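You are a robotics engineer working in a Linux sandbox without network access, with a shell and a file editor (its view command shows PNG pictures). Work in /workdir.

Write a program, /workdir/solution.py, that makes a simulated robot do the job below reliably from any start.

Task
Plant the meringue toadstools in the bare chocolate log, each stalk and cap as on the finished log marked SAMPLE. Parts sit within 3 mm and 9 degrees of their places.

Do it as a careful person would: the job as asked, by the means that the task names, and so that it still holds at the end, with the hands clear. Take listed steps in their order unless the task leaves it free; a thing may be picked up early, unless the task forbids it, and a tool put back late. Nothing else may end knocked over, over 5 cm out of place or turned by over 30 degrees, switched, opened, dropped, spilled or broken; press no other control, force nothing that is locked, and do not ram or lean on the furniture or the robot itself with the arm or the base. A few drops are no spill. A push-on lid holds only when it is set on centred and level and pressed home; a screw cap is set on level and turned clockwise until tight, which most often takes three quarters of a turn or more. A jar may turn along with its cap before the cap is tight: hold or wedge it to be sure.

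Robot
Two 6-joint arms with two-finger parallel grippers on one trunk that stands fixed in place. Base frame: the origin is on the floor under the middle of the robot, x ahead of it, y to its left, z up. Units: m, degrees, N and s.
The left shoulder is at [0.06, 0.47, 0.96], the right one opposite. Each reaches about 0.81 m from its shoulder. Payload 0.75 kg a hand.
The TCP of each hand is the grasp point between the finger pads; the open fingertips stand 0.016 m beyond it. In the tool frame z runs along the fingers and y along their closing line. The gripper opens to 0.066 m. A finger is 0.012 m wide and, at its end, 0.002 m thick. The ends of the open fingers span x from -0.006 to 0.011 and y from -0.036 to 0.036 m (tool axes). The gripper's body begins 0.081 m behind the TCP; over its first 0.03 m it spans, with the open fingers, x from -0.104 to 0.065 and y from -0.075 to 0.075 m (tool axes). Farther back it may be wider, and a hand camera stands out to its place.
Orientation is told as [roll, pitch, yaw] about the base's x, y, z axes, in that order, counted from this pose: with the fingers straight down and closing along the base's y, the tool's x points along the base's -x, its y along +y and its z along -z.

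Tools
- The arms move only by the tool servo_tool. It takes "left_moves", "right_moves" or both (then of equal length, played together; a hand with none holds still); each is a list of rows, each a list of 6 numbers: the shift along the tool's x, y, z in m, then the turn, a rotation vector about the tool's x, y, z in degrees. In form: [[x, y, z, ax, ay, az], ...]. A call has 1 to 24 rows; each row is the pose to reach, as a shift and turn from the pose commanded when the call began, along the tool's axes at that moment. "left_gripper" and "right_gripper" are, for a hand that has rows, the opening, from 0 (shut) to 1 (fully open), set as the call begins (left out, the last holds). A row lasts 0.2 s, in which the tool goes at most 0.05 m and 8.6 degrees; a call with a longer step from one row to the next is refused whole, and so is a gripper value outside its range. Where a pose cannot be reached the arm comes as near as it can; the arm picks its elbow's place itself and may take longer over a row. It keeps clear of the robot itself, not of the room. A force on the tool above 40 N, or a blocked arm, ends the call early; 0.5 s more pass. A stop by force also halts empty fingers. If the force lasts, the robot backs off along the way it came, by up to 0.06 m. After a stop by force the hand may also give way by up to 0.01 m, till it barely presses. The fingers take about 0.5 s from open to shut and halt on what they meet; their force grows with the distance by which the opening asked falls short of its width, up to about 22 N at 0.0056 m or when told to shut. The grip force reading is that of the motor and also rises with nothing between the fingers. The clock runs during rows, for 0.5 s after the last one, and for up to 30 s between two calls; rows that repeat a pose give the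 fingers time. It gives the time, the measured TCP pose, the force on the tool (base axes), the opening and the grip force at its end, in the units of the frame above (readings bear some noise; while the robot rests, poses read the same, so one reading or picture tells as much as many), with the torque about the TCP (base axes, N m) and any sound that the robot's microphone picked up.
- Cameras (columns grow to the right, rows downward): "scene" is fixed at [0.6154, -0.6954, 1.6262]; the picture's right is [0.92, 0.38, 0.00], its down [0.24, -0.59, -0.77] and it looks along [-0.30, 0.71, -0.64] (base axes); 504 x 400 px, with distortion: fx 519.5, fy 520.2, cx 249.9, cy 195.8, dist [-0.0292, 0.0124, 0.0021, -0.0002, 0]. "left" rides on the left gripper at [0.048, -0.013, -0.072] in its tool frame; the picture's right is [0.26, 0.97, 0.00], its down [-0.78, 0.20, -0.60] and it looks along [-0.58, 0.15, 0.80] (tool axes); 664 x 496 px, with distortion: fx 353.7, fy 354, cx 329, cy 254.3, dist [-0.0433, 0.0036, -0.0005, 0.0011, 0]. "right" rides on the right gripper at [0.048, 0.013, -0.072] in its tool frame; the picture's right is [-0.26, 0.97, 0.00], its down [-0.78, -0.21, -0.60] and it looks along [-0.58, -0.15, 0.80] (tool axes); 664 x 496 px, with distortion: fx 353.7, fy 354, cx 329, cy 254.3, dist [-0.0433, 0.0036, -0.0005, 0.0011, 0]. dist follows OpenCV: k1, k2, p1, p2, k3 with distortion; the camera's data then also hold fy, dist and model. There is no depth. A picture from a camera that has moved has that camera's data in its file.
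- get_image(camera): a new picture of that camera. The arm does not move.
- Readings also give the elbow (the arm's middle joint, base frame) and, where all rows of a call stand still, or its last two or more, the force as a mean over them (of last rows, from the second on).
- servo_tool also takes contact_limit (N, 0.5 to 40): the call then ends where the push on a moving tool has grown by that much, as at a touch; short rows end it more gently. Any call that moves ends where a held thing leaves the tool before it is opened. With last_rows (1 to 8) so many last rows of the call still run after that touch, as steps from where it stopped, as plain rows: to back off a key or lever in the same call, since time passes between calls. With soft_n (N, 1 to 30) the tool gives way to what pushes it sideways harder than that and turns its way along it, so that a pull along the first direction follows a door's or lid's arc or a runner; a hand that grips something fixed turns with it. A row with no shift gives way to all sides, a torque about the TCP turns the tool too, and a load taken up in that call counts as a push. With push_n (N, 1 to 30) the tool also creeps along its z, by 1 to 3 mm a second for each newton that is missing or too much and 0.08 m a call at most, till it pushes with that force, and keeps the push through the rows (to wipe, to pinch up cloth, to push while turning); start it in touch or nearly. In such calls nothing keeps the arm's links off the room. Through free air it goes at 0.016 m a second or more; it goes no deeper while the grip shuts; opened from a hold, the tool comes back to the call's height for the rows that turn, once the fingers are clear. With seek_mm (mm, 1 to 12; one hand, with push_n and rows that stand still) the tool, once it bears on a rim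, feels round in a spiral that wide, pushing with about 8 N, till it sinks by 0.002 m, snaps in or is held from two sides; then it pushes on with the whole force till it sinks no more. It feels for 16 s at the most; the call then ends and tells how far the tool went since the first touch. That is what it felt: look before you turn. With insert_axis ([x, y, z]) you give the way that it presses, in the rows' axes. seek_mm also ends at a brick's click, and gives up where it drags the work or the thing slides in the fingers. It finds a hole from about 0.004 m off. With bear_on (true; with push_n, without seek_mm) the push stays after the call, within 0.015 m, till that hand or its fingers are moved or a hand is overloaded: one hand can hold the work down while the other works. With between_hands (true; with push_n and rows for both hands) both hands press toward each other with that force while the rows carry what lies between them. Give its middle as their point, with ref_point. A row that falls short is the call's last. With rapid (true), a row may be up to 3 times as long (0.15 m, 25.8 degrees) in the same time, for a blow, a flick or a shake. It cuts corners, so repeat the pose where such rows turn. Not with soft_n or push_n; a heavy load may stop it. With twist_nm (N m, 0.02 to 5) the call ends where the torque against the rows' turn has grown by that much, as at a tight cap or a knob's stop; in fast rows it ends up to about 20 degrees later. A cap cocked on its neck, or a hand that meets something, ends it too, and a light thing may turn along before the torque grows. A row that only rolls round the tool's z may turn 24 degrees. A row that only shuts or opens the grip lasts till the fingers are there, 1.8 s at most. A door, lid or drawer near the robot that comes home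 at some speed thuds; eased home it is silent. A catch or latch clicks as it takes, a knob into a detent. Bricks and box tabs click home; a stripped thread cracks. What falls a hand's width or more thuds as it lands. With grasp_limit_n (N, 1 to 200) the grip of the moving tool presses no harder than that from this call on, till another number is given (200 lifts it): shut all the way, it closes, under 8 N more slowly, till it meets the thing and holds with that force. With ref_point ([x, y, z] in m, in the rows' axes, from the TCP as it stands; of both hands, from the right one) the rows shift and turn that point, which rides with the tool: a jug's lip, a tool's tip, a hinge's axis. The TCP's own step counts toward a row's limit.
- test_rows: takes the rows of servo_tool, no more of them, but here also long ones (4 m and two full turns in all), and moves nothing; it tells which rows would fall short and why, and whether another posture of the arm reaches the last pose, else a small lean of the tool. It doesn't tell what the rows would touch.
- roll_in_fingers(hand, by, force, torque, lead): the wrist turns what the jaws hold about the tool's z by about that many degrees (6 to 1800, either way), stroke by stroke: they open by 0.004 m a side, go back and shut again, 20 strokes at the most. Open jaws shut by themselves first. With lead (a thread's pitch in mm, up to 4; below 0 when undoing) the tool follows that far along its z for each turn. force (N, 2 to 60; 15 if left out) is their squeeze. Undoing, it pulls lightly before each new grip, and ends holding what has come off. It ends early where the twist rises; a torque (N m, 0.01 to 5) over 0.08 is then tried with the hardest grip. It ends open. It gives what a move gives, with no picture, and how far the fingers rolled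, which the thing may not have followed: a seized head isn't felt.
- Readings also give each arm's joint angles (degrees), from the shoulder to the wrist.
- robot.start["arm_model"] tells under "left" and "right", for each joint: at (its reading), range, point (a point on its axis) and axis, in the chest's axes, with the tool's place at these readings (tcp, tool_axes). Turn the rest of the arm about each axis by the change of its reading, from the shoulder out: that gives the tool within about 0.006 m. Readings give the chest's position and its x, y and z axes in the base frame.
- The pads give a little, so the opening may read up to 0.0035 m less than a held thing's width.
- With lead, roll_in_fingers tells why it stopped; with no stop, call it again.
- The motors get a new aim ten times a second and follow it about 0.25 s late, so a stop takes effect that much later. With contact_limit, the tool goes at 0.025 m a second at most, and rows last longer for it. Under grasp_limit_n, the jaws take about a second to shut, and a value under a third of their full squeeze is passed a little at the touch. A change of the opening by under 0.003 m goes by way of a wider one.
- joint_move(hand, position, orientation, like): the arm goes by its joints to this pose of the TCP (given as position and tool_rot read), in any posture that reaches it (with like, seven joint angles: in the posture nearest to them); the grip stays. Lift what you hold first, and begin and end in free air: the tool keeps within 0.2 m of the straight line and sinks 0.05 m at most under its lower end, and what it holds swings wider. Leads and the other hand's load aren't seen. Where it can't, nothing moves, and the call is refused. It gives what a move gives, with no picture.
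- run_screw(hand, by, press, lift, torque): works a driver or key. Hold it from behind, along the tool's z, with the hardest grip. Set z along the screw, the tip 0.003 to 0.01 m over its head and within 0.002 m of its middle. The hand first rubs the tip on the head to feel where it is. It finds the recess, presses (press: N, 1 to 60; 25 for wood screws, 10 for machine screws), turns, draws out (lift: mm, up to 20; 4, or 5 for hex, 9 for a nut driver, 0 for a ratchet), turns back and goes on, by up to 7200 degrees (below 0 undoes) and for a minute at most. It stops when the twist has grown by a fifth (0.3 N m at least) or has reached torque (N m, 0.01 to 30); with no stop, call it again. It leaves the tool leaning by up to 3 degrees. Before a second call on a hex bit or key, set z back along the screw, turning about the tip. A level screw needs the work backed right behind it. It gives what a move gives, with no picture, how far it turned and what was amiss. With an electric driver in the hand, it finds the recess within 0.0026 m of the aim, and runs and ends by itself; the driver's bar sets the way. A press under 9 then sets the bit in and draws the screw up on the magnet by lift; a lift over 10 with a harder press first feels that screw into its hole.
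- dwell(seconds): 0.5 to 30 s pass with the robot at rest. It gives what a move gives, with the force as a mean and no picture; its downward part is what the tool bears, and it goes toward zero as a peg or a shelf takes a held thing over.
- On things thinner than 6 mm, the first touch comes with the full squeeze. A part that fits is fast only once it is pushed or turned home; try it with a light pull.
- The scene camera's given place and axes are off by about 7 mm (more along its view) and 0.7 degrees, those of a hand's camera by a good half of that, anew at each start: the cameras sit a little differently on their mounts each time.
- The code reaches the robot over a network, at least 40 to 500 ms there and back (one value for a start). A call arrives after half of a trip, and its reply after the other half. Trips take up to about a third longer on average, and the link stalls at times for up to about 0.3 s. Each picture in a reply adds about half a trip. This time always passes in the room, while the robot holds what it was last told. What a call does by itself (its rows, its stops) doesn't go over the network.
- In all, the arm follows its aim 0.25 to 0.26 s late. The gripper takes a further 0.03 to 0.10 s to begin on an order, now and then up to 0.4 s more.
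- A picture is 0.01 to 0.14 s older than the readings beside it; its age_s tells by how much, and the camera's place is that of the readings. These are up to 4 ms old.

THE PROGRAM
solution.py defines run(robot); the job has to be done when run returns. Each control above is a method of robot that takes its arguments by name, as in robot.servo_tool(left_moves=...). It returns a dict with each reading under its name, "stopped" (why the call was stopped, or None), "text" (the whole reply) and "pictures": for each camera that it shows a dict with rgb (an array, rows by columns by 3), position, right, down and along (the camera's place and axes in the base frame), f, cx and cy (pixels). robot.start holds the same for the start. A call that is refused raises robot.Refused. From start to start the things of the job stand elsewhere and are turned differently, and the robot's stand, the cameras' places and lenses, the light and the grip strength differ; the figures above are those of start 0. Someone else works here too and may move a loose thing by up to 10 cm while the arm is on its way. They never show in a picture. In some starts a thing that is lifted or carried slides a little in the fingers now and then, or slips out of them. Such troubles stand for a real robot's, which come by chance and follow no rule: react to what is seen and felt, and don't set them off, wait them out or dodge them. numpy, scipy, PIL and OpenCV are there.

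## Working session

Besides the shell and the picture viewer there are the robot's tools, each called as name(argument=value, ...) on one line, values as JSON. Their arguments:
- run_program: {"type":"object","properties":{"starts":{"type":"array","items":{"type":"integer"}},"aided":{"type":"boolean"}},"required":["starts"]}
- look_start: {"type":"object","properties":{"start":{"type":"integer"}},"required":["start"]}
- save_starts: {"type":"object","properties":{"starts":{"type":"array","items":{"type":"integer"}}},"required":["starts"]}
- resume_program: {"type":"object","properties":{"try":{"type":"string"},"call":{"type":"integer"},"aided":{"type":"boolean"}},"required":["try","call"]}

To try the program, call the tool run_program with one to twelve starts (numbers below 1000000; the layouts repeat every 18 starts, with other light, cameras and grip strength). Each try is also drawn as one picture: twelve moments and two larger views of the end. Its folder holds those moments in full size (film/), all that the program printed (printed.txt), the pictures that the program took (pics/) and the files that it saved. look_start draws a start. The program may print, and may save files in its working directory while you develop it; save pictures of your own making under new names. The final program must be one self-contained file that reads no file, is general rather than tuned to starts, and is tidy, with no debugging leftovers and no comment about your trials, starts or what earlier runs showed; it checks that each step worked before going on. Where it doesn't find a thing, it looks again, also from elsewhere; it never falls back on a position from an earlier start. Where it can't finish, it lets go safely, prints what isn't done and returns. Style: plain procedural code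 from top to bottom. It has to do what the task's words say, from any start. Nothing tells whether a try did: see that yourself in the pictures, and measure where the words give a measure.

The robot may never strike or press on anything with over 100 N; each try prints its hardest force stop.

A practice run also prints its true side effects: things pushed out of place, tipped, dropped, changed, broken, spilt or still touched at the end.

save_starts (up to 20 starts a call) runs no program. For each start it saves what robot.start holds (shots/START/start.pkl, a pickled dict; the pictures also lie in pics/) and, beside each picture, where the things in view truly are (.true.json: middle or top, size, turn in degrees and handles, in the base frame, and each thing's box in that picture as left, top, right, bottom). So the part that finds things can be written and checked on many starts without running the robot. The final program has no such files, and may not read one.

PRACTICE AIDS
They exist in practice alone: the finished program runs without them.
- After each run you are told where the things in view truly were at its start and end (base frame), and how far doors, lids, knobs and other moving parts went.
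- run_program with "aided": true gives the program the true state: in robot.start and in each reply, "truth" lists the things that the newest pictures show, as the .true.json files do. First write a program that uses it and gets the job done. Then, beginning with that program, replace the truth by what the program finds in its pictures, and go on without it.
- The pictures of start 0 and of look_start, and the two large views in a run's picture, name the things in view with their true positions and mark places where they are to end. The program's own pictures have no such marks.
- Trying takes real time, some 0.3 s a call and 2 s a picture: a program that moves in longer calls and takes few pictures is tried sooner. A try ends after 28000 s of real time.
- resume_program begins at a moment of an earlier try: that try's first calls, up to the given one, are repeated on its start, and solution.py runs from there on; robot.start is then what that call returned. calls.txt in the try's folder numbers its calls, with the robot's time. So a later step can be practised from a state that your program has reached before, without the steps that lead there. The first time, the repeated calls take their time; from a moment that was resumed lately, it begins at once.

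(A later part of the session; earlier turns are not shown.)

View /workdir/v/a2.png

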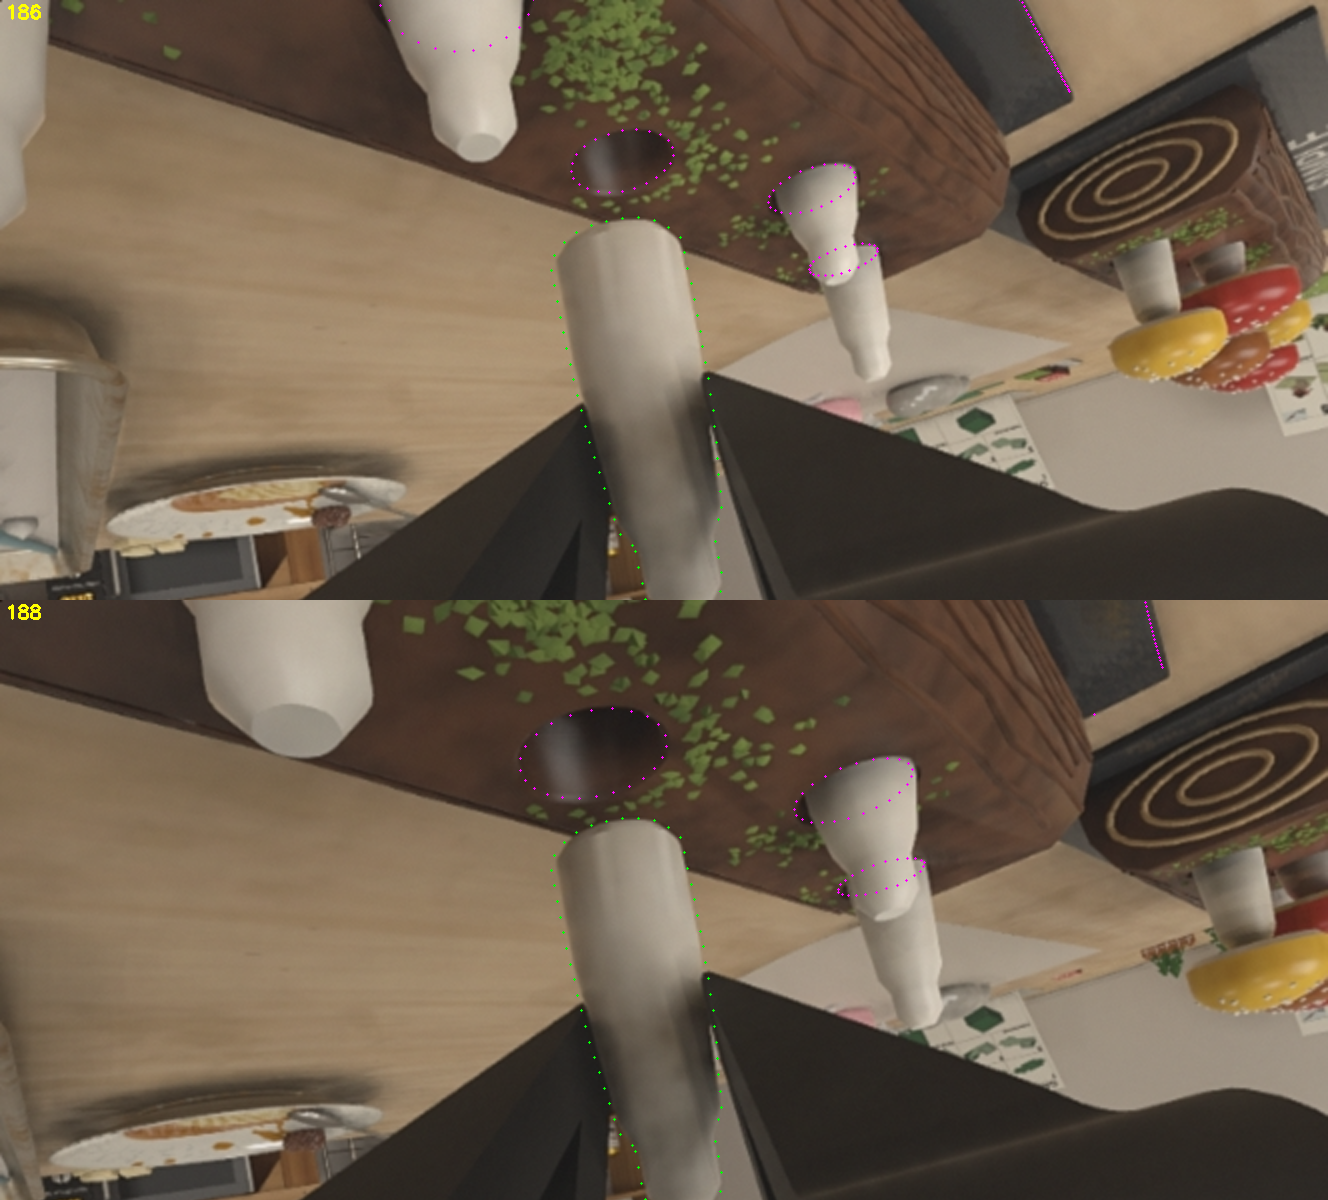

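```bash
cd /workdir; ls; wc -l parts/*.py; cat mk.sh; cat solution.py; cat drv.py
```

```text
__pycache__
an1.py
an10.py
an11.py
an12.py
an13.py
an14.py
an15.py
an16.py
an17.py
an2.py
an20.py
an21.py
an22.py
an23.py
an24.py
an25.py
an26.py
an27.py
an28.py
an29.py
an3.py
an30.py
an31.py
an32.py
an33.py
an34.py
an35.py
an36.py
an37.py
an38.py
an39.py
an4.py
an40.py
an5.py
an6.py
an7.py
an8.py
an9.py
data.py
dev.py
dev014.py
dev018.py
drv.py
ev14.py
exp1.py
hist.py
kin.py
lg.py
lib0.py
mk.sh
mont.py
parts
pics
plot.py
prof.py
pv.py
reach.py
rec.py
runs
sfm.py
shots
solution.py
start0
truths.txt
v
vis0.py
   89 parts/10_base.py
  247 parts/20_arm.py
   50 parts/30_cam.py
  130 parts/35_finger.py
  111 parts/40_calib.py
   26 parts/42_shapes.py
   91 parts/45_tones.py
   81 parts/50_logs.py
  169 parts/55_parts.py
  268 parts/60_plan.py
   31 parts/70_survey.py
  119 parts/75_scene.py
  311 parts/80_handle.py
   47 parts/90_main.py
 1770 total
#!/bin/bash
cd /workdir; cat parts/*.py > dev.py
import sys; sys.path.insert(0,'/workdir')
import drv
def run(robot):
    drv.main(robot)
"""dev driver: records calls, prints debug lines, saves the job before each move."""
import sys; sys.path.insert(0,'/workdir')
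import dev, rec, pickle, time, os, traceback
from dev import *
np.set_printoptions(precision=1,suppress=True,linewidth=200)
R=[None]; LINES=[]
def dbg(*a):
    r=R[0]; n=len(r.log) if hasattr(r,'log') else r.i
    LINES.append('[%d t=%.0f] '%(n,T())+' '.join(str(x) for x in a))
    open('debug.txt','a').write(LINES[-1]+'\n')
def T():
    r=R[0]; L=r.log if hasattr(r,'log') else r.L[:r.i]
    for e in L[::-1]:
        if 't' in e[2]: return e[2]['t']
    return 0
def hook(name,before=None,after=None):
    f=getattr(dev,name)
    def g(*a,**k):
        if before: before(*a,**k)
        t=time.process_time(); r=f(*a,**k)
        if after: after(r,time.process_time()-t,*a,**k)
        return r
    setattr(dev,name,g)
def save(job,*a):
    r=R[0]
    if hasattr(r,'log'): pickle.dump({k:v for k,v in job.items() if k!='robot'},open('job_%d.pkl'%(len(r.log)-1),'wb'))
def showparts(job):
    for p in job['parts']: dbg('   part',p['kind'],middle(p['kind'],p['pose'])*1000,'lean %.0f score %.2f float %.1f'%(lean(p['pose']),p['score'],p['float']*1000))
    dbg('   planted',[s['planted'] for s in job['slots']],'log',job['log'][:3,3]*1000,'level %.1f'%(job['level']*1000))
def showplan(pl,dt,job):
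    if pl is None: dbg('no plan (%.0fs)'%dt); return
    p,g=pl['part'],pl['goal']; t=pl['tool']
    dbg('PLAN %s at %s lean %.0f -> %s by %s cost %.1f ease %.0f tilt %.0f open %.0f (%.0fs)'%(p['kind'],middle(p['kind'],p['pose'])*1000,lean(p['pose']),
        'hole %d'%g['slot']['hole'] if g['slot'] else 'spot %s lean %.0f'%(g['pose'][:3,3]*1000,lean(g['pose'])),pl['arm']['hand'],pl['cost'],pl['ease']*1000,np.degrees(np.arccos(-t[2,2])),pl['opening']*1000,dt))
S=np.r_[[1000]*3,[57.3]*3]; EV=[]
def note(tag,**k):
    import copy
    r=R[0]; EV.append(dict(tag=tag,call=(len(r.log) if hasattr(r,'log') else r.i)-1,**copy.deepcopy(k)))
def install():
    dev.print=lambda *a:(print(*a),dbg('PRINT',*a))
    hook('next_plan',save,showplan)
    hook('take_stock',None,lambda r,dt,job,v:(dbg('stock (%.0fs)'%dt),showparts(job)))
    hook('in_hand',None,lambda r,dt,v,load,m:(note('in_hand',res=r[0],load=load,who=sys._getframe(2).f_code.co_name),dbg('  in_hand',gap(PINCH,r[0]@inverse(load['gripped'])@PINCH)*S,'score %.2f open %.1f (%.1fs)'%(r[1],v['opening']*1000,dt))))
    hook('locate_goal',None,lambda r,dt,job,v,k,g:(note('goal',res=r,kind=k,goal=g,n=len(v)),dbg('  goal',None if r is None else gap(g['pose'],r)[:3]*1000,'(%.1fs)'%dt)))
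    N=[0]
    def cnt():
        r=R[0]; return len(r.log) if hasattr(r,'log') else r.i
    hook('settle',lambda *a:N.__setitem__(0,cnt()),lambda r,dt,robot,arm,goal,p,*a:dbg('  settle',r,'calls',cnt()-N[0],gap(true_tool(arm)@pose(place=p),goal@pose(place=p))*S))
    hook('lower',None,lambda r,dt,job,arm,tool,d:dbg('  lower',r,gap(tool@arm['load']['pose'],true_tool(arm)@arm['load']['pose'])*S,'tilt %.0f'%np.degrees(np.arccos(-tool[2,2]))))
    hook('lodged',None,lambda r,dt,*a:r and dbg('  lodged',r))
    hook('intruded',None,lambda r,dt,*a:(r or dt>3) and dbg('  intruded',r,'(%.1fs)'%dt))
    hook('pick',None,lambda r,dt,job,pl:dbg('  pick',r,'open %.1f'%(pl['arm']['opening']*1000)))
    hook('confirm',None,lambda r,dt,*a:dbg('  confirm',r))
    def rf(r,dt,views,kind,guess,*a):
        who=sys._getframe(2).f_code.co_name
        if who in('pick','confirm','locate_goal'):
            note(who,res=r,kind=kind,guess=guess,n=len(views))
            dbg('  fit[%s]'%who,kind,(middle(kind,r[0])-middle(kind,guess))*1000,'lean %.1f score %.2f'%(lean(r[0]),r[1]))
    hook('refit',None,rf); hook('at_seat',None,rf)
def main(robot,resume=None):
    robot=R[0]=rec.Rec(robot); install(); t0=time.time()
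    try:
        if resume is None: dev.run(robot)
        else:
            job=pickle.load(open(resume,'rb')); job['robot']=robot; [hold_here(robot,note_readings(a,robot.start if a['hand']+'_position' in robot.start else robot.dwell(seconds=0.5)) or a) for a in job['arms'].values()]; dev.finish(job) if hasattr(dev,'finish') else dev.plant_all(job)
    except Exception:
        dbg(traceback.format_exc()); raise
    finally:
        robot.save(); pickle.dump(EV,open('events.pkl','wb')); dbg('END real %.0fs cpu %.0fs'%(time.time()-t0,time.process_time())); print(LINES[-1])
```

```bash
cd /workdir; cat parts/10_base.py parts/20_arm.py parts/30_cam.py parts/35_finger.py parts/40_calib.py
```

```text
"""Plant the meringue toadstools in the bare chocolate log as on the SAMPLE log.

The hands survey the table, calibrate themselves on those pictures and read the sample. Then every
stalk and every cap is found, picked, measured in the fingers, set in its place and checked.
Lengths are in metres, poses are 4x4 matrices in the base frame.
"""
import cv2
import numpy as np
from scipy import ndimage, sparse
from scipy.optimize import linear_sum_assignment
from scipy.sparse.csgraph import connected_components
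from scipy.spatial.transform import Rotation

HANDS = ("left", "right")
UP = np.array([0.0, 0.0, 1.0])
FINGERS_DOWN = np.diag([-1.0, 1.0, -1.0])
JOINTS = [0, 1, 3, 4, 5, 6]     # the third of the seven listed joints is fixed
FULL_OPENING = 0.066
UPPER_ARM, FOREARM, CRANK = 0.3059, 0.3, 0.196      # the upper arm is cranked by that angle
STRETCH = 0.597                 # farthest useful distance from shoulder to wrist


# ---------------------------------------------------------------- geometry

def turn(vector):
    return cv2.Rodrigues(np.asarray(vector, float))[0]


def turn_of(matrix):
    return Rotation.from_matrix(matrix[:3, :3]).as_rotvec()


def pose(rotation=np.eye(3), place=(0, 0, 0)):
    result = np.eye(4)
    result[:3, :3], result[:3, 3] = rotation, place
    return result


def inverse(a):
    return pose(a[:3, :3].T, -a[:3, :3].T @ a[:3, 3])


def apply(a, points):
    return np.asarray(points) @ a[:3, :3].T + a[:3, 3]


def nudged(a, step):
    """The pose shifted by step[:3] and turned about its own origin by step[3:], in the outer axes."""
    return pose(turn(step[3:6]) @ a[:3, :3], a[:3, 3] + step[:3])


def shifted(a, shift):
    return pose(a[:3, :3], a[:3, 3] + shift)


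def gap(a, b):
    """The step that takes pose a to pose b."""
    return np.r_[b[:3, 3] - a[:3, 3], turn_of(b[:3, :3] @ a[:3, :3].T)]


def length(v):
    return np.sqrt(np.einsum("...i,...i", v, v))


def unit(v):
    return v / np.maximum(length(v), 1e-12)[..., None]


def cross_matrix(v):
    return np.cross(np.eye(3), np.asarray(v)[..., None, :])


def swing(a, b):
    """The shortest rotation that takes direction a to direction b."""
    axis = np.cross(a, b)
    return turn(unit(axis) * np.arctan2(length(axis), a @ b))


def lean(a):
    """Degrees between a pose's z axis and the vertical."""
    return np.degrees(np.arccos(np.clip(a[2, 2], -1, 1)))


def hand_axes(heading, tilt, spin=0.0):
    """Tool axes with the fingers tilted from straight down toward the heading (degrees)."""
    heading, tilt, spin = np.radians([heading, tilt, spin])
    return turn([0, 0, heading]) @ turn([0, -tilt, 0]) @ FINGERS_DOWN @ turn([0, 0, spin])


# ---------------------------------------------------------------- arms

# By how many degrees a motor's aim has to lead its joint: sag, friction, and their change per metre
# of reach. These are first guesses; every move refines them.
LEAD_GUESS = [[0, 0.15, 0, 0], [-1.38, 1.14, -3.5, 1.8], [-0.3, 0.35, 0.3, -0.6],
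              [0, 0.17, 0, 0], [-0.16, 0.17, -0.7, 0], [0, 0.15, 0, 0]]
LEAD_DOUBT = [[0.05, 0.06, 0.1, 0.1], [0.15, 0.15, 0.8, 0.5], [0.15, 0.15, 0.8, 0.4],
              [0.06, 0.08, 0.2, 0.1], [0.08, 0.1, 0.3, 0.2], [0.05, 0.06, 0.1, 0.1]]


def make_arm(robot, hand):
    """An arm's model. 'errors' holds joint offsets (6), camera mount error (6) and link sag (2)."""
    start = robot.start
    model = start["arm_model"][hand]
    chest = np.array(start["chest position"])
    tool = pose(Rotation.from_matrix(np.transpose(model["tool_axes"])).as_matrix(), model["tcp"] + chest)
    arm = {"hand": hand, "zero": np.radians(model["at"])[JOINTS], "range": np.radians(model["range"])[JOINTS],
           "points": np.array(model["point"])[JOINTS] + chest, "axes": unit(np.array(model["axis"])[JOINTS]),
           "tool": tool, "errors": np.zeros(14), "parked": True, "load": None}
    arm["shoulder"] = arm["points"][1]
    arm["hand_length"] = length(arm["points"][4] - tool[:3, 3])
    arm["mount"] = inverse(tool) @ given_camera(start["pictures"][hand])
    arm["tool_in_camera"] = inverse(arm["mount"])
    arm["lead"] = np.radians(LEAD_GUESS)
    arm["lead_doubt"] = np.array([np.diag(np.radians(row) ** 2) for row in LEAD_DOUBT])
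    note_readings(arm, start)
    hold_here(robot, arm)
    return arm


def chain(arm, q):
    """The tool's pose by the motors' angles, with the joints' axes and points."""
    total, axes, points = np.eye(4), [], []
    for axis, point, angle in zip(arm["axes"], arm["points"], q - arm["zero"]):
        axes.append(total[:3, :3] @ axis)
        points.append(apply(total, point))
        rotation = turn(axis * angle)
        total = total @ pose(rotation, point - rotation @ point)
    return total @ arm["tool"], np.array(axes), np.array(points)


def true_camera(arm, q, errors=None):
    errors = arm["errors"] if errors is None else errors
    points = chain(arm, q)[2]
    levers = length((points[4] - points[1:3])[:, :2])
    sag = np.r_[0, errors[12:] * levers, 0, 0, 0]
    return chain(arm, q + errors[:6] + sag)[0] @ arm["mount"] @ nudged(np.eye(4), errors[6:12])


def true_tool(arm, q=None):
    return true_camera(arm, arm["q"] if q is None else q) @ arm["tool_in_camera"]


def joints_for(arm, goal, q, calibrated=True):
    """Motor angles near q that bring the tool to the goal, or None."""
    q = q.copy()
    for _ in range(40):
        tool, axes, points = chain(arm, q)
        miss = gap(true_tool(arm, q) if calibrated else tool, goal)
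        if length(miss) < 2e-5:
            return q
        jacobian = np.r_[np.cross(axes, tool[:3, 3] - points).T, axes.T]
        step = np.linalg.solve(jacobian.T @ jacobian + 1e-6 * np.eye(6), jacobian.T @ miss)
        q += step / max(1, np.abs(step).max() / 0.3)
        q[2] = max(q[2], 0.21)
    return None


def rough_posture(arm, goals):
    """Motor angles for many tool poses at once, elbow up, to about a degree; also which ones the joints allow."""
    wrist = goals[:, :3, 3] - arm["hand_length"] * goals[:, :3, 2] - arm["shoulder"]
    span, sense = np.minimum(length(wrist), 0.605), np.sign(arm["axes"][0, 2])
    waist, slant = np.arctan2(wrist[:, 1], wrist[:, 0]), np.arctan2(length(wrist[:, :2]), wrist[:, 2])
    upper = slant - np.arccos((UPPER_ARM ** 2 + span ** 2 - FOREARM ** 2) / (2 * UPPER_ARM * span)) - CRANK
    fore = slant + np.arccos((FOREARM ** 2 + span ** 2 - UPPER_ARM ** 2) / (2 * FOREARM * span))
    rest = Rotation.from_euler("ZY", np.c_[waist, fore]).as_matrix().transpose(0, 2, 1) @ goals[:, :3, :3]
    roll, twist = np.arctan2(rest[:, 1, 2], rest[:, 0, 2]), np.arctan2(rest[:, 2, 1], -rest[:, 2, 0])
    bend = np.arccos(np.clip(rest[:, 2, 2], -1, 1))
    q = np.c_[sense * waist, upper, fore - upper, sense * roll, bend, sense * twist] - arm["errors"][:6]
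    usable = (q > arm["range"][:, 0] + 0.1).all(1) & (q < arm["range"][:, 1] - 0.1).all(1)
    return q, usable & (bend > 0.3)


def posture_for(arm, goal):
    rough = rough_posture(arm, goal[None])[0][0]
    exact = joints_for(arm, goal, rough)
    return np.clip(rough if exact is None else exact, *(arm["range"] + [0.03, -0.03]).T)


def bearing(arm, place):
    return np.degrees(np.arctan2(place[1] - arm["shoulder"][1], place[0] - arm["shoulder"][0]))


def stretch(arm, goal):
    return length(goal[..., :3, 3] - arm["hand_length"] * goal[..., :3, 2] - arm["shoulder"])


def within_reach(arm, goal, limit=STRETCH - 0.007):
    """The goal, drawn level toward the shoulder as far as needed."""
    wrist = goal[:3, 3] - arm["hand_length"] * goal[:3, 2] - arm["shoulder"]
    excess = length(wrist[:2]) - np.sqrt(limit ** 2 - wrist[2] ** 2)
    return shifted(goal, -max(excess, 0) * np.r_[unit(wrist[:2]), 0])


def note_readings(arm, reply):
    hand = arm["hand"]
    axes = Rotation.from_euler("xyz", reply[hand + "_tool_rot"], degrees=True).as_matrix() @ FINGERS_DOWN
    read = np.radians(reply[hand + "_joint angles"])[JOINTS]
    exact = joints_for(arm, pose(axes, reply[hand + "_position"]), read, calibrated=False)
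    arm["q"] = read if exact is None else exact
    arm["opening"] = reply[hand + "_grip_width"]


def lead_terms(arm, q, way):
    reach = length((chain(arm, q)[2][4] - arm["shoulder"])[:2]) - 0.45
    return np.c_[np.ones(6), way, np.full(6, reach), way * reach]


def learn_lead(arm, aim, way, travelled):
    """Kalman step: a joint that was driven one way rests at that edge of its friction band."""
    terms = lead_terms(arm, arm["q"], way)
    stuck = travelled * way < np.radians(0.03)
    seen = aim - arm["q"] + stuck * way * np.radians(0.06)
    for j in np.flatnonzero(way):
        doubt = arm["lead_doubt"][j]
        doubt[0, 0] += np.radians(0.035 + min(0.06, 0.2 * length(travelled))) ** 2
        doubt[1, 1] += np.radians(0.02) ** 2
        gain = doubt @ terms[j] / (terms[j] @ doubt @ terms[j] + np.radians(0.1) ** 2)
        arm["lead"][j] += gain * np.clip(seen[j] - terms[j] @ arm["lead"][j], -0.02, 0.02)
        doubt -= np.outer(gain, terms[j] @ doubt)


def aim_for(arm, q, way):
    """The motors' aim that drives the joints to q, each the given way."""
    return np.clip(q + (lead_terms(arm, q, way) * arm["lead"]).sum(1), *(arm["range"] + [0.02, -0.02]).T)


def subdivided(arm, before, after):
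    """Aims that lead from one to the other in steps short enough for a row."""
    step = gap(chain(arm, before)[0], chain(arm, after)[0])
    if length(step[:3]) < 0.045 and length(step[3:]) < 0.135:
        return [after]
    return subdivided(arm, before, (before + after) / 2) + subdivided(arm, (before + after) / 2, after)


def hold_here(robot, arm):
    """Rows count from the pose last commanded, so command a known one: that which keeps the arm where it is."""
    arm["aim"] = aim_for(arm, arm["q"], np.zeros(6))
    tool = chain(arm, arm["aim"])[0]
    angles = Rotation.from_matrix(tool[:3, :3] @ FINGERS_DOWN).as_euler("xyz", degrees=True)
    try:
        note_readings(arm, robot.joint_move(hand=arm["hand"], position=tool[:3, 3].tolist(), orientation=angles.tolist(),
                                            like=np.insert(np.degrees(arm["aim"]), 2, 0).tolist()))
    except robot.Refused as refusal:
        print(arm["hand"], "arm:", refusal)


def send(robot, arm, aims, **options):
    """Send motor aims as rows; returns why the arm stopped, if it did."""
    aims = sum((subdivided(arm, before, after) for before, after in zip([arm["aim"], *aims], aims)), [])
    for first in range(0, len(aims), 24):
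        steps = [inverse(chain(arm, arm["aim"])[0]) @ chain(arm, aim)[0] for aim in aims[first:first + 24]]
        rows = [np.r_[step[:3, 3], np.degrees(turn_of(step))].tolist() for step in steps]
        reply = robot.servo_tool(**{arm["hand"] + "_moves": rows}, **options)
        note_readings(arm, reply)
        arm["aim"] = aims[first + len(rows) - 1]
        if reply["stopped"] or "out of reach" in reply["text"] or np.abs(arm["aim"] - arm["q"]).max() > np.radians(10):
            stopped = reply["stopped"] or "it can't follow"
            print(arm["hand"], "arm stopped:", stopped)
            hold_here(robot, arm)
            return stopped
    return None


def follow(robot, arm, path, learn=True):
    """Run through a path of motor angles, each joint led by what its sag and friction need.

    The last row takes most of the lead for friction off again, as the joints would creep on under it.
    """
    begin = arm["q"].copy()
    anchor, way, aims = begin.copy(), np.zeros(6), []
    for q in path:
        moved = np.abs(q - anchor) > np.radians(0.025)
        way[moved], anchor[moved] = np.sign(q - anchor)[moved], q[moved]
        aims.append(np.where(way == 0, arm["aim"], aim_for(arm, q, way)))
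    slack = np.where(way == 0, arm["aim"], aim_for(arm, path[-1], 0.3 * way))
    stopped = send(robot, arm, aims + aims[-1:] * 2 + [slack])
    if learn and not stopped:
        learn_lead(arm, aims[-1], way, arm["q"] - begin)
    return stopped


def eased(distance, step):
    """Fractions of a way, in rows of about that step, slowing toward both ends."""
    count = int(1.5 * distance / step) + 2
    s = np.arange(1, count + 1) / count
    return s * s * (3 - 2 * s)


def sweep_to(arm, q_from, q_to):
    span = gap(chain(arm, q_from)[0], chain(arm, q_to)[0])
    distance = max(length(span[:3]), 0.3 * np.abs(q_to - q_from).max())
    return [q_from + (q_to - q_from) * s for s in eased(distance, 0.036)]


def line_to(arm, q_from, goal, step):
    """Motor angles along a straight line of the true tool, as far as the arm reaches."""
    here, path = true_tool(arm, q_from), [q_from]
    span = gap(here, goal)
    for s in eased(max(length(span[:3]), step * length(span[3:]) / 0.08), step):
        q = joints_for(arm, within_reach(arm, nudged(here, s * span), STRETCH + 0.004), path[-1])
        path.append(path[-1] if q is None else q)
    return path[1:]


def settle(robot, arm, goal, point, across, along):
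    """Trim the tool onto the goal, mostly with the finer wrist joints; what counts is that point of the tool."""
    weights = 1 / np.array([0.0002, 0.0002, 0.0004, 0.012, 0.012, 0.02])
    reluctance = np.diag(1 / np.radians([0.25, 0.5, 0.5, 1, 1, 1]))
    for attempt in range(9):
        miss = gap(true_tool(arm) @ pose(place=point), goal @ pose(place=point))
        slack = 1 + max(attempt - 5, 0) / 3
        if length(miss[:2]) < slack * across and abs(miss[2]) < slack * along and length(miss[3:]) < slack * 0.025:
            return True
        if attempt == 8 or length(miss[:3]) > 0.015 or length(miss[3:]) > 0.12:
            break
        tool, axes, points = chain(arm, arm["q"])
        jacobian = np.r_[np.cross(axes, apply(tool, point) - points).T, axes.T] * weights[:, None]
        free = np.ones(6, bool)
        for _ in range(2):
            step = np.zeros(6)
            step[free] = np.linalg.lstsq(np.r_[jacobian, reluctance][:, free], np.r_[miss * weights, np.zeros(6)], rcond=None)[0]
            free = np.abs(step) > np.radians(0.05)
        if follow(robot, arm, [arm["q"] + step / 2, arm["q"] + step]):
            return False
    return length(miss[:3]) < 0.0025


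def dipped(arm, q, point, height):
    """Motor angles that bring a point of the tool to that height by the shoulder alone, which keeps it in line."""
    q = q.copy()
    for _ in range(3):
        place = apply(true_tool(arm, q), point)
        q[1] += (place[2] - height) / length((place - arm["shoulder"])[:2])
    return q


# ---------------------------------------------------------------- pictures

def given_camera(picture):
    axes = np.c_[picture["right"], picture["down"], picture["along"]]
    return pose(Rotation.from_matrix(axes).as_matrix(), picture["position"])


def take_view(robot, arm):
    picture = robot.get_image(camera=arm["hand"])["pictures"][arm["hand"]]
    return {"arm": arm, "q": arm["q"], "camera": true_camera(arm, arm["q"]), "opening": arm["opening"], "rgb": picture["rgb"],
            "focal": np.array([picture["f"], picture["fy"]]), "centre": np.array([picture["cx"], picture["cy"]]),
            "dist": np.array(picture["dist"], float)}


def project(view, points):
    local = apply(inverse(view["camera"]), points)
    return distorted(view, local[..., :2] / np.maximum(local[..., 2:], 1e-3))


def distorted(view, flat):
    x, y = np.moveaxis(flat, -1, 0)
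    k1, k2, p1, p2, k3 = view["dist"]
    r = np.minimum(x * x + y * y, 3.0)
    gain = 1 + r * (k1 + r * (k2 + r * k3))
    bent = np.stack([x * gain + 2 * p1 * x * y + p2 * (r + 2 * x * x),
                     y * gain + p1 * (r + 2 * y * y) + 2 * p2 * x * y], -1)
    return bent * view["focal"] + view["centre"]


def rays(view, pixels):
    """Directions in the camera's axes, scaled to z = 1."""
    bent = (np.asarray(pixels, float).reshape(-1, 1, 2) - view["centre"]) / view["focal"]
    flat = cv2.undistortPoints(bent, np.eye(3), view["dist"]).reshape(-1, 2)
    return np.c_[flat, np.ones(len(flat))]


def on_plane(view, pixels, height):
    ways = rays(view, pixels) @ view["camera"][:3, :3].T
    eye = view["camera"][:3, 3]
    return eye + ways * (height - eye[2]) / np.minimum(ways[:, 2:], -1e-3)


def sample(image, pixels, outside=0):
    if not pixels.size:
        return np.zeros(pixels.shape[:-1] + image.shape[2:], image.dtype)
    grid = np.clip(pixels, -1e4, 1e4).astype(np.float32).reshape(-1, pixels.shape[-2], 2)
    values = cv2.remap(image, grid, None, cv2.INTER_LINEAR, borderValue=(outside,) * 3)
    return values.reshape(pixels.shape[:-1] + image.shape[2:])


# ---------------------------------------------------------------- outlines

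def flattened(view, points):
    local = apply(inverse(view["camera"]), points)
    return (local[:, :2] / np.maximum(local[:, 2:], 0.004)).astype(np.float32)


def silhouette(view, solids, margin=0):
    """Mask of convex solids, each given by its corners, grown by a margin in pixels."""
    mask = np.zeros(view["rgb"].shape[:2], np.uint8)
    for corners in solids:
        if apply(inverse(view["camera"]), corners)[:, 2].max() < 0.01:
            continue
        hull = cv2.convexHull(flattened(view, corners))[:, 0]
        rim = hull[:, None] + np.linspace(0, 1, 12)[:, None] * (np.roll(hull, -1, 0) - hull)[:, None]
        rim = [np.int32(np.clip(distorted(view, rim.reshape(-1, 2)), -2e4, 2e4) * 8)]
        cv2.fillPoly(mask, rim, 1, shift=3)
        if margin:
            cv2.polylines(mask, rim, True, 1, 2 * margin, shift=3)
    return mask


def outline(view, solids, count, cover=()):
    """Points along the joint outline of convex solids, with outward normals square to the line of sight."""
    flats = [flattened(view, corners) for corners in (*solids, *cover)]
    orders = [cv2.convexHull(flat, returnPoints=False)[:, 0] for flat in flats]
    hulls = [flat[order] for flat, order in zip(flats, orders)]
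    spacing = sum(cv2.arcLength(hull, True) for hull in hulls[:len(solids)]) / count + 1e-6
    points, normals = [], []
    for k, corners in enumerate(solids):
        ring, flat = corners[np.r_[orders[k], orders[k][0]]], np.r_[hulls[k], hulls[k][:1]]
        way = np.r_[0, np.cumsum(length(np.diff(flat, axis=0)))]
        place = np.interp(np.arange(spacing / 2, way[-1], spacing), way, np.arange(len(way)))
        side = np.minimum(place.astype(int), len(ring) - 2)
        along = ring[side + 1] - ring[side]
        spots = ring[side] + (place - side)[:, None] * along
        seen = flattened(view, spots)
        free = np.ones(len(spots), bool)
        for hull in hulls[:k] + hulls[k + 1:]:
            sides, offsets = unit(np.roll(hull, -1, 0) - hull), seen[:, None] - hull
            free &= (sides[:, 0] * offsets[..., 1] - sides[:, 1] * offsets[..., 0]).min(1) < -0.002
        points.append(spots[free])
        normals.append(unit(np.cross(along, spots - view["camera"][:3, 3]))[free])
    return np.vstack(points), np.vstack(normals)


def scan(view, image, points, normals, reach):
    """Profiles of an image across an outline, two samples a pixel; also a pixel's size at each point."""
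    size = length(points - view["camera"][:3, 3]) / view["focal"][0]
    steps = np.arange(-2 * reach, 2 * reach + 1) / 2
    pixels = project(view, points[:, None] + (size[:, None] * steps)[..., None] * normals[:, None])
    return sample(image, pixels, np.nan), size


def strongest(strength):
    """Where along each profile the strength peaks, in pixels from the middle, and how high."""
    strength = np.nan_to_num(strength)
    rows, best = np.arange(len(strength)), strength[:, 1:-1].argmax(1) + 1
    before, peak, after = strength[rows, best - 1], strength[rows, best], strength[rows, best + 1]
    between = np.clip(0.5 * (after - before) / np.maximum(2 * peak - before - after, 1e-9), -0.5, 0.5)
    return (best + between - (strength.shape[1] - 1) / 2) / 2, peak


def fit_edges(views, edges, guess, spread, reaches, begin=None):
    """Move a model from the guess, or from begin, until its outline lies on the pictures' edges.

    edges(view, pose, reach) gives points, normals, the edges' offsets in pixels, their weights and a pixel's size.
    spread is the guess's uncertainty. Blur may swell the whole outline a little, which is the seventh unknown.
    Returns the pose and the share of the outline that fits.
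    """
    estimate, firmness = guess if begin is None else begin, np.eye(7) / 0.7 ** 2
    firmness[:6, :6] = np.linalg.inv(spread) if spread.ndim == 2 else np.diag(spread ** -2.0)
    for reach in reaches:
        points, normals, offsets, weights, size = map(np.concatenate, zip(*[edges(v, estimate, reach) for v in views]))
        slope = np.c_[normals, np.cross(points - estimate[:3, 3], normals), size] / size[:, None]
        moved, step = np.r_[gap(guess, estimate), 0], np.zeros(7)
        for scale in np.geomspace(reach / 2, max(0.6, reach / 6), 4):
            trust = weights / (1 + ((offsets - slope @ step) / scale) ** 2) ** 2 / (1.5 * scale) ** 2
            step = np.linalg.solve(slope.T @ (slope * trust[:, None]) + firmness, slope.T @ (trust * offsets) - firmness @ moved)
        estimate = nudged(estimate, step)
    fitting = weights * (np.abs(offsets - slope @ step) < 1.3)
    return estimate, fitting.sum() / max(len(fitting), 10)


# ---------------------------------------------------------------- fingers

# A finger's wedge and its root in the tool frame (mm), y counted outward from half the opening.
FINGER = [np.array([(8.3, 0, 16), (8.3, 2.3, 16), (-1.4, 0, 15.9), (-1.4, 2.3, 15.9),
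                    (19.4, 5.2, -38.4), (19.4, 25, -38.4), (-21.4, 5.4, -40), (-21.4, 25, -40)]) / 1000,
          np.array([(x, y, z) for x, z in ((19.4, -38.4), (25.5, -44), (27.5, -50), (26.5, -58), (21, -75), (-27, -75), (-21.4, -40))
                    for y in (1.3 - z / 10, 25.5)]) / 1000]


def fingers(tool, opening):
    """Both wedges, then both roots."""
    return [apply(tool, (piece + [0, opening / 2, 0]) * [1, side, 1]) for piece in FINGER for side in (1, -1)]


def finger_mask(view, margin):
    tool = view["camera"] @ view["arm"]["tool_in_camera"]
    return silhouette(view, fingers(tool, view["opening"]), margin)


def calibrate_fingers(arm, views):
    """Find the open fingers in the hand's own pictures, which tells how the camera sits on its mount."""
    view = dict(views[0], camera=np.eye(4))
    grey = np.mean([v["rgb"].mean(2) for v in views], 0).astype(np.float32)
    grey /= np.median(grey)

    def rim(tool):
        pieces = fingers(tool, view["opening"])
        points, normals = outline(view, pieces[:2], 300, pieces[2:])
        near = apply(inverse(tool), points)[:, 2] > -0.025
        return points[near], normals[near]

    def edges(_, tool, reach):
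        points, normals = rim(tool)
        profile, size = scan(view, grey, points, normals, reach)
        offsets, peak = strongest(ndimage.gaussian_filter1d(profile, 1.5, order=1))
        return points, normals, offsets, np.clip(peak / 0.03, 0, 1), size

    points, normals = rim(arm["tool_in_camera"])
    shifts = np.mgrid[-12:13:1.5, -12:13:1.5, -18:19:2.0].reshape(3, -1).T / 1000
    outside, inside = (sample(grey, project(view, points + shifts[:, None] + d * normals), 0.5) for d in (0.0015, -0.0015))
    guess = shifted(arm["tool_in_camera"], shifts[np.clip(outside - inside, -0.3, 0.3).sum(1).argmax()])
    arm["tool_in_camera"], share = fit_edges([view], edges, guess, np.r_[[0.003] * 3, [0.004] * 3], (8, 4, 3))
    arm["errors"][6:12] = gap(np.eye(4), inverse(arm["tool_in_camera"] @ arm["mount"]))
    return share > 0.6


# ---------------------------------------------------------------- self-calibration

ERROR_SPREAD = np.r_[np.radians([0.7, 0.7, 0.7, 2.5, 2.5, 2.5]), [0.001] * 3, np.radians([0.3] * 3), np.radians([1.5] * 2)]
VIEW_SPREAD = np.r_[[0.0004] * 3, np.radians([0.05] * 3)]


def features(view):
    if "features" not in view:
        green = view["rgb"][..., 1] / np.percentile(view["rgb"][..., 1], 98)
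        grey = np.clip(235 * green ** 0.6, 0, 255).astype(np.uint8)
        free = 1 - finger_mask(view, margin=8)
        spots, words = cv2.SIFT_create(2000, contrastThreshold=0.012).detectAndCompute(grey, free)
        pixels = np.array([s.pt for s in spots]) - 0.25
        view["features"] = rays(view, pixels), np.sqrt(words / words.sum(1, keepdims=True))
    return view["features"]


def matches(a, b):
    (rays_a, words_a), (rays_b, words_b) = features(a), features(b)
    likeness = words_a @ words_b.T
    rows, best, back = np.arange(len(words_a)), likeness.argmax(1), likeness.argmax(0)
    first = 1 - likeness[rows, best]
    likeness[rows, best] = 0
    keep = (first < 0.64 * (1 - likeness.max(1))) & (back[best] == rows)
    i, j = rows[keep], best[keep]
    if len(i) >= 20:
        fits = cv2.findEssentialMat(rays_a[i, :2], rays_b[j, :2], np.eye(3), cv2.RANSAC, 0.999, 0.003, 300)[1]
        if fits is not None and fits.sum() >= 15:
            return i[fits[:, 0] > 0], j[fits[:, 0] > 0]
    return i[:0], j[:0]


def tracks(views):
    """Sightings of common points: which view, which point, and the ray."""
    firsts = np.cumsum([0] + [len(features(v)[0]) for v in views])
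    links = [np.zeros((0, 2), int)]
    for a, view in enumerate(views):
        for b in range(a):
            if view["camera"][:3, 2] @ views[b]["camera"][:3, 2] > 0.3:
                i, j = matches(view, views[b])
                links.append(np.c_[i + firsts[a], j + firsts[b]])
    links = np.vstack(links)
    graph = sparse.coo_matrix((np.ones(len(links)), links.T), shape=(firsts[-1],) * 2)
    label = connected_components(graph, directed=False)[1]
    seer = np.repeat(np.arange(len(views)), np.diff(firsts))
    seers = np.bincount(np.unique(np.c_[label, seer], axis=0)[:, 0])
    keep = ((seers >= 2) & (seers >= 0.75 * np.bincount(label)))[label]
    return seer[keep], np.unique(label[keep], return_inverse=True)[1], np.vstack([features(v)[0] for v in views])[keep]


def block_rows(blocks, columns, width):
    """Sparse matrix whose k-th pair of rows holds blocks[k] in block column columns[k]."""
    shape = (2 * len(blocks), width * blocks.shape[2])
    return sparse.bsr_matrix((blocks, columns, np.arange(len(blocks) + 1)), shape=shape).tocsr()


def calibrate(arms, views):
    """Bundle adjustment of both arms' errors on the views; returns the points that were seen well."""
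    seer, point, ray = tracks(views)
    count, points_count = len(views), point.max() + 1
    cameras = np.array([v["camera"] for v in views])
    ways = unit(np.einsum("nij,nj->ni", cameras[seer, :3, :3], ray))
    ranges = np.where(ways[:, 2] < -0.15, 0.28 / np.maximum(-ways[:, 2], 0.15), 1.5)
    points = np.zeros((points_count, 3))
    np.add.at(points, point, cameras[seer, :3, 3] + ranges[:, None] * ways)
    points /= np.bincount(point)[:, None]

    coupling = np.c_[np.zeros((6 * count, 28)), np.eye(6 * count)]
    for k, view in enumerate(views):
        arm, first = view["arm"], 14 * HANDS.index(view["arm"]["hand"])
        here = true_camera(arm, view["q"])
        for e, change in enumerate(np.eye(14) * 1e-4):
            coupling[6 * k:6 * k + 6, first + e] = gap(here, true_camera(arm, view["q"], arm["errors"] + change)) / 1e-4
    stiffness = 1 / np.r_[ERROR_SPREAD, ERROR_SPREAD, np.tile(VIEW_SPREAD, count)] ** 2
    state = expected = np.r_[arms["left"]["errors"], arms["right"]["errors"], np.zeros(6 * count)]

    for stage, scale in enumerate([30] * 4 + [12] * 4 + [5] * 4 + [2] * 4 + [0.8] * 8):
        for k, hand in enumerate(HANDS):
            arms[hand]["errors"] = state[14 * k:14 * k + 14].copy()
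        for view, offset in zip(views, state[28:].reshape(-1, 6)):
            view["camera"] = nudged(true_camera(view["arm"], view["q"]), offset)
        cameras = np.array([v["camera"] for v in views])[seer]
        reach = points[point] - cameras[:, :3, 3]
        local = np.einsum("nji,nj->ni", cameras[:, :3, :3], reach)
        depth = np.maximum(local[:, 2:], 0.03)
        focal = views[0]["focal"][0]
        miss = focal * (local[:, :2] / depth - ray[:, :2])
        weight = (local[:, 2] > 0.03) / np.hypot(1, length(miss) / scale) / max(0.5, scale / 3)
        slope = np.concatenate([np.broadcast_to(np.eye(2), (len(ray), 2, 2)), -(local[:, :2] / depth)[..., None]], 2)
        by_point = (focal * weight / depth[:, 0])[:, None, None] * slope @ cameras[:, :3, :3].transpose(0, 2, 1)
        by_camera = block_rows(np.concatenate([-by_point, by_point @ cross_matrix(reach)], 2), seer, count)
        normal = np.zeros((points_count, 3, 3))
        np.add.at(normal, point, by_point.transpose(0, 2, 1) @ by_point)
        spread = np.linalg.inv(normal + np.eye(3) * (10 + 1e-6 * np.trace(normal, axis1=1, axis2=2))[:, None, None])
        solve_points = sparse.bsr_matrix((spread, np.arange(points_count), np.arange(points_count + 1))).tocsr()
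        by_point = block_rows(by_point, point, points_count)
        residual, mixed = (miss * weight[:, None]).ravel(), by_camera.T @ by_point
        reduced = (by_camera.T @ by_camera - mixed @ solve_points @ mixed.T).toarray()
        pull = by_camera.T @ residual - mixed @ (solve_points @ (by_point.T @ residual))
        step = -np.linalg.solve(coupling.T @ reduced @ coupling + np.diag(stiffness),
                                coupling.T @ pull + stiffness * (state - expected))
        state = state + step
        points -= (solve_points @ (by_point.T @ residual + mixed.T @ (coupling @ step))).reshape(-1, 3)

    good = length(miss) < 1.2
    print("calibration: %.0f%% of %d sightings fit, views off the model by %.1f mm"
          % (100 * good.mean(), len(good), 1000 * length(state[28:].reshape(-1, 6)[:, :3]).mean()))
    sure = (np.bincount(point, good) >= 3) & (np.trace(spread, axis1=1, axis2=2) < 0.004 ** 2)
    return points[sure]
```

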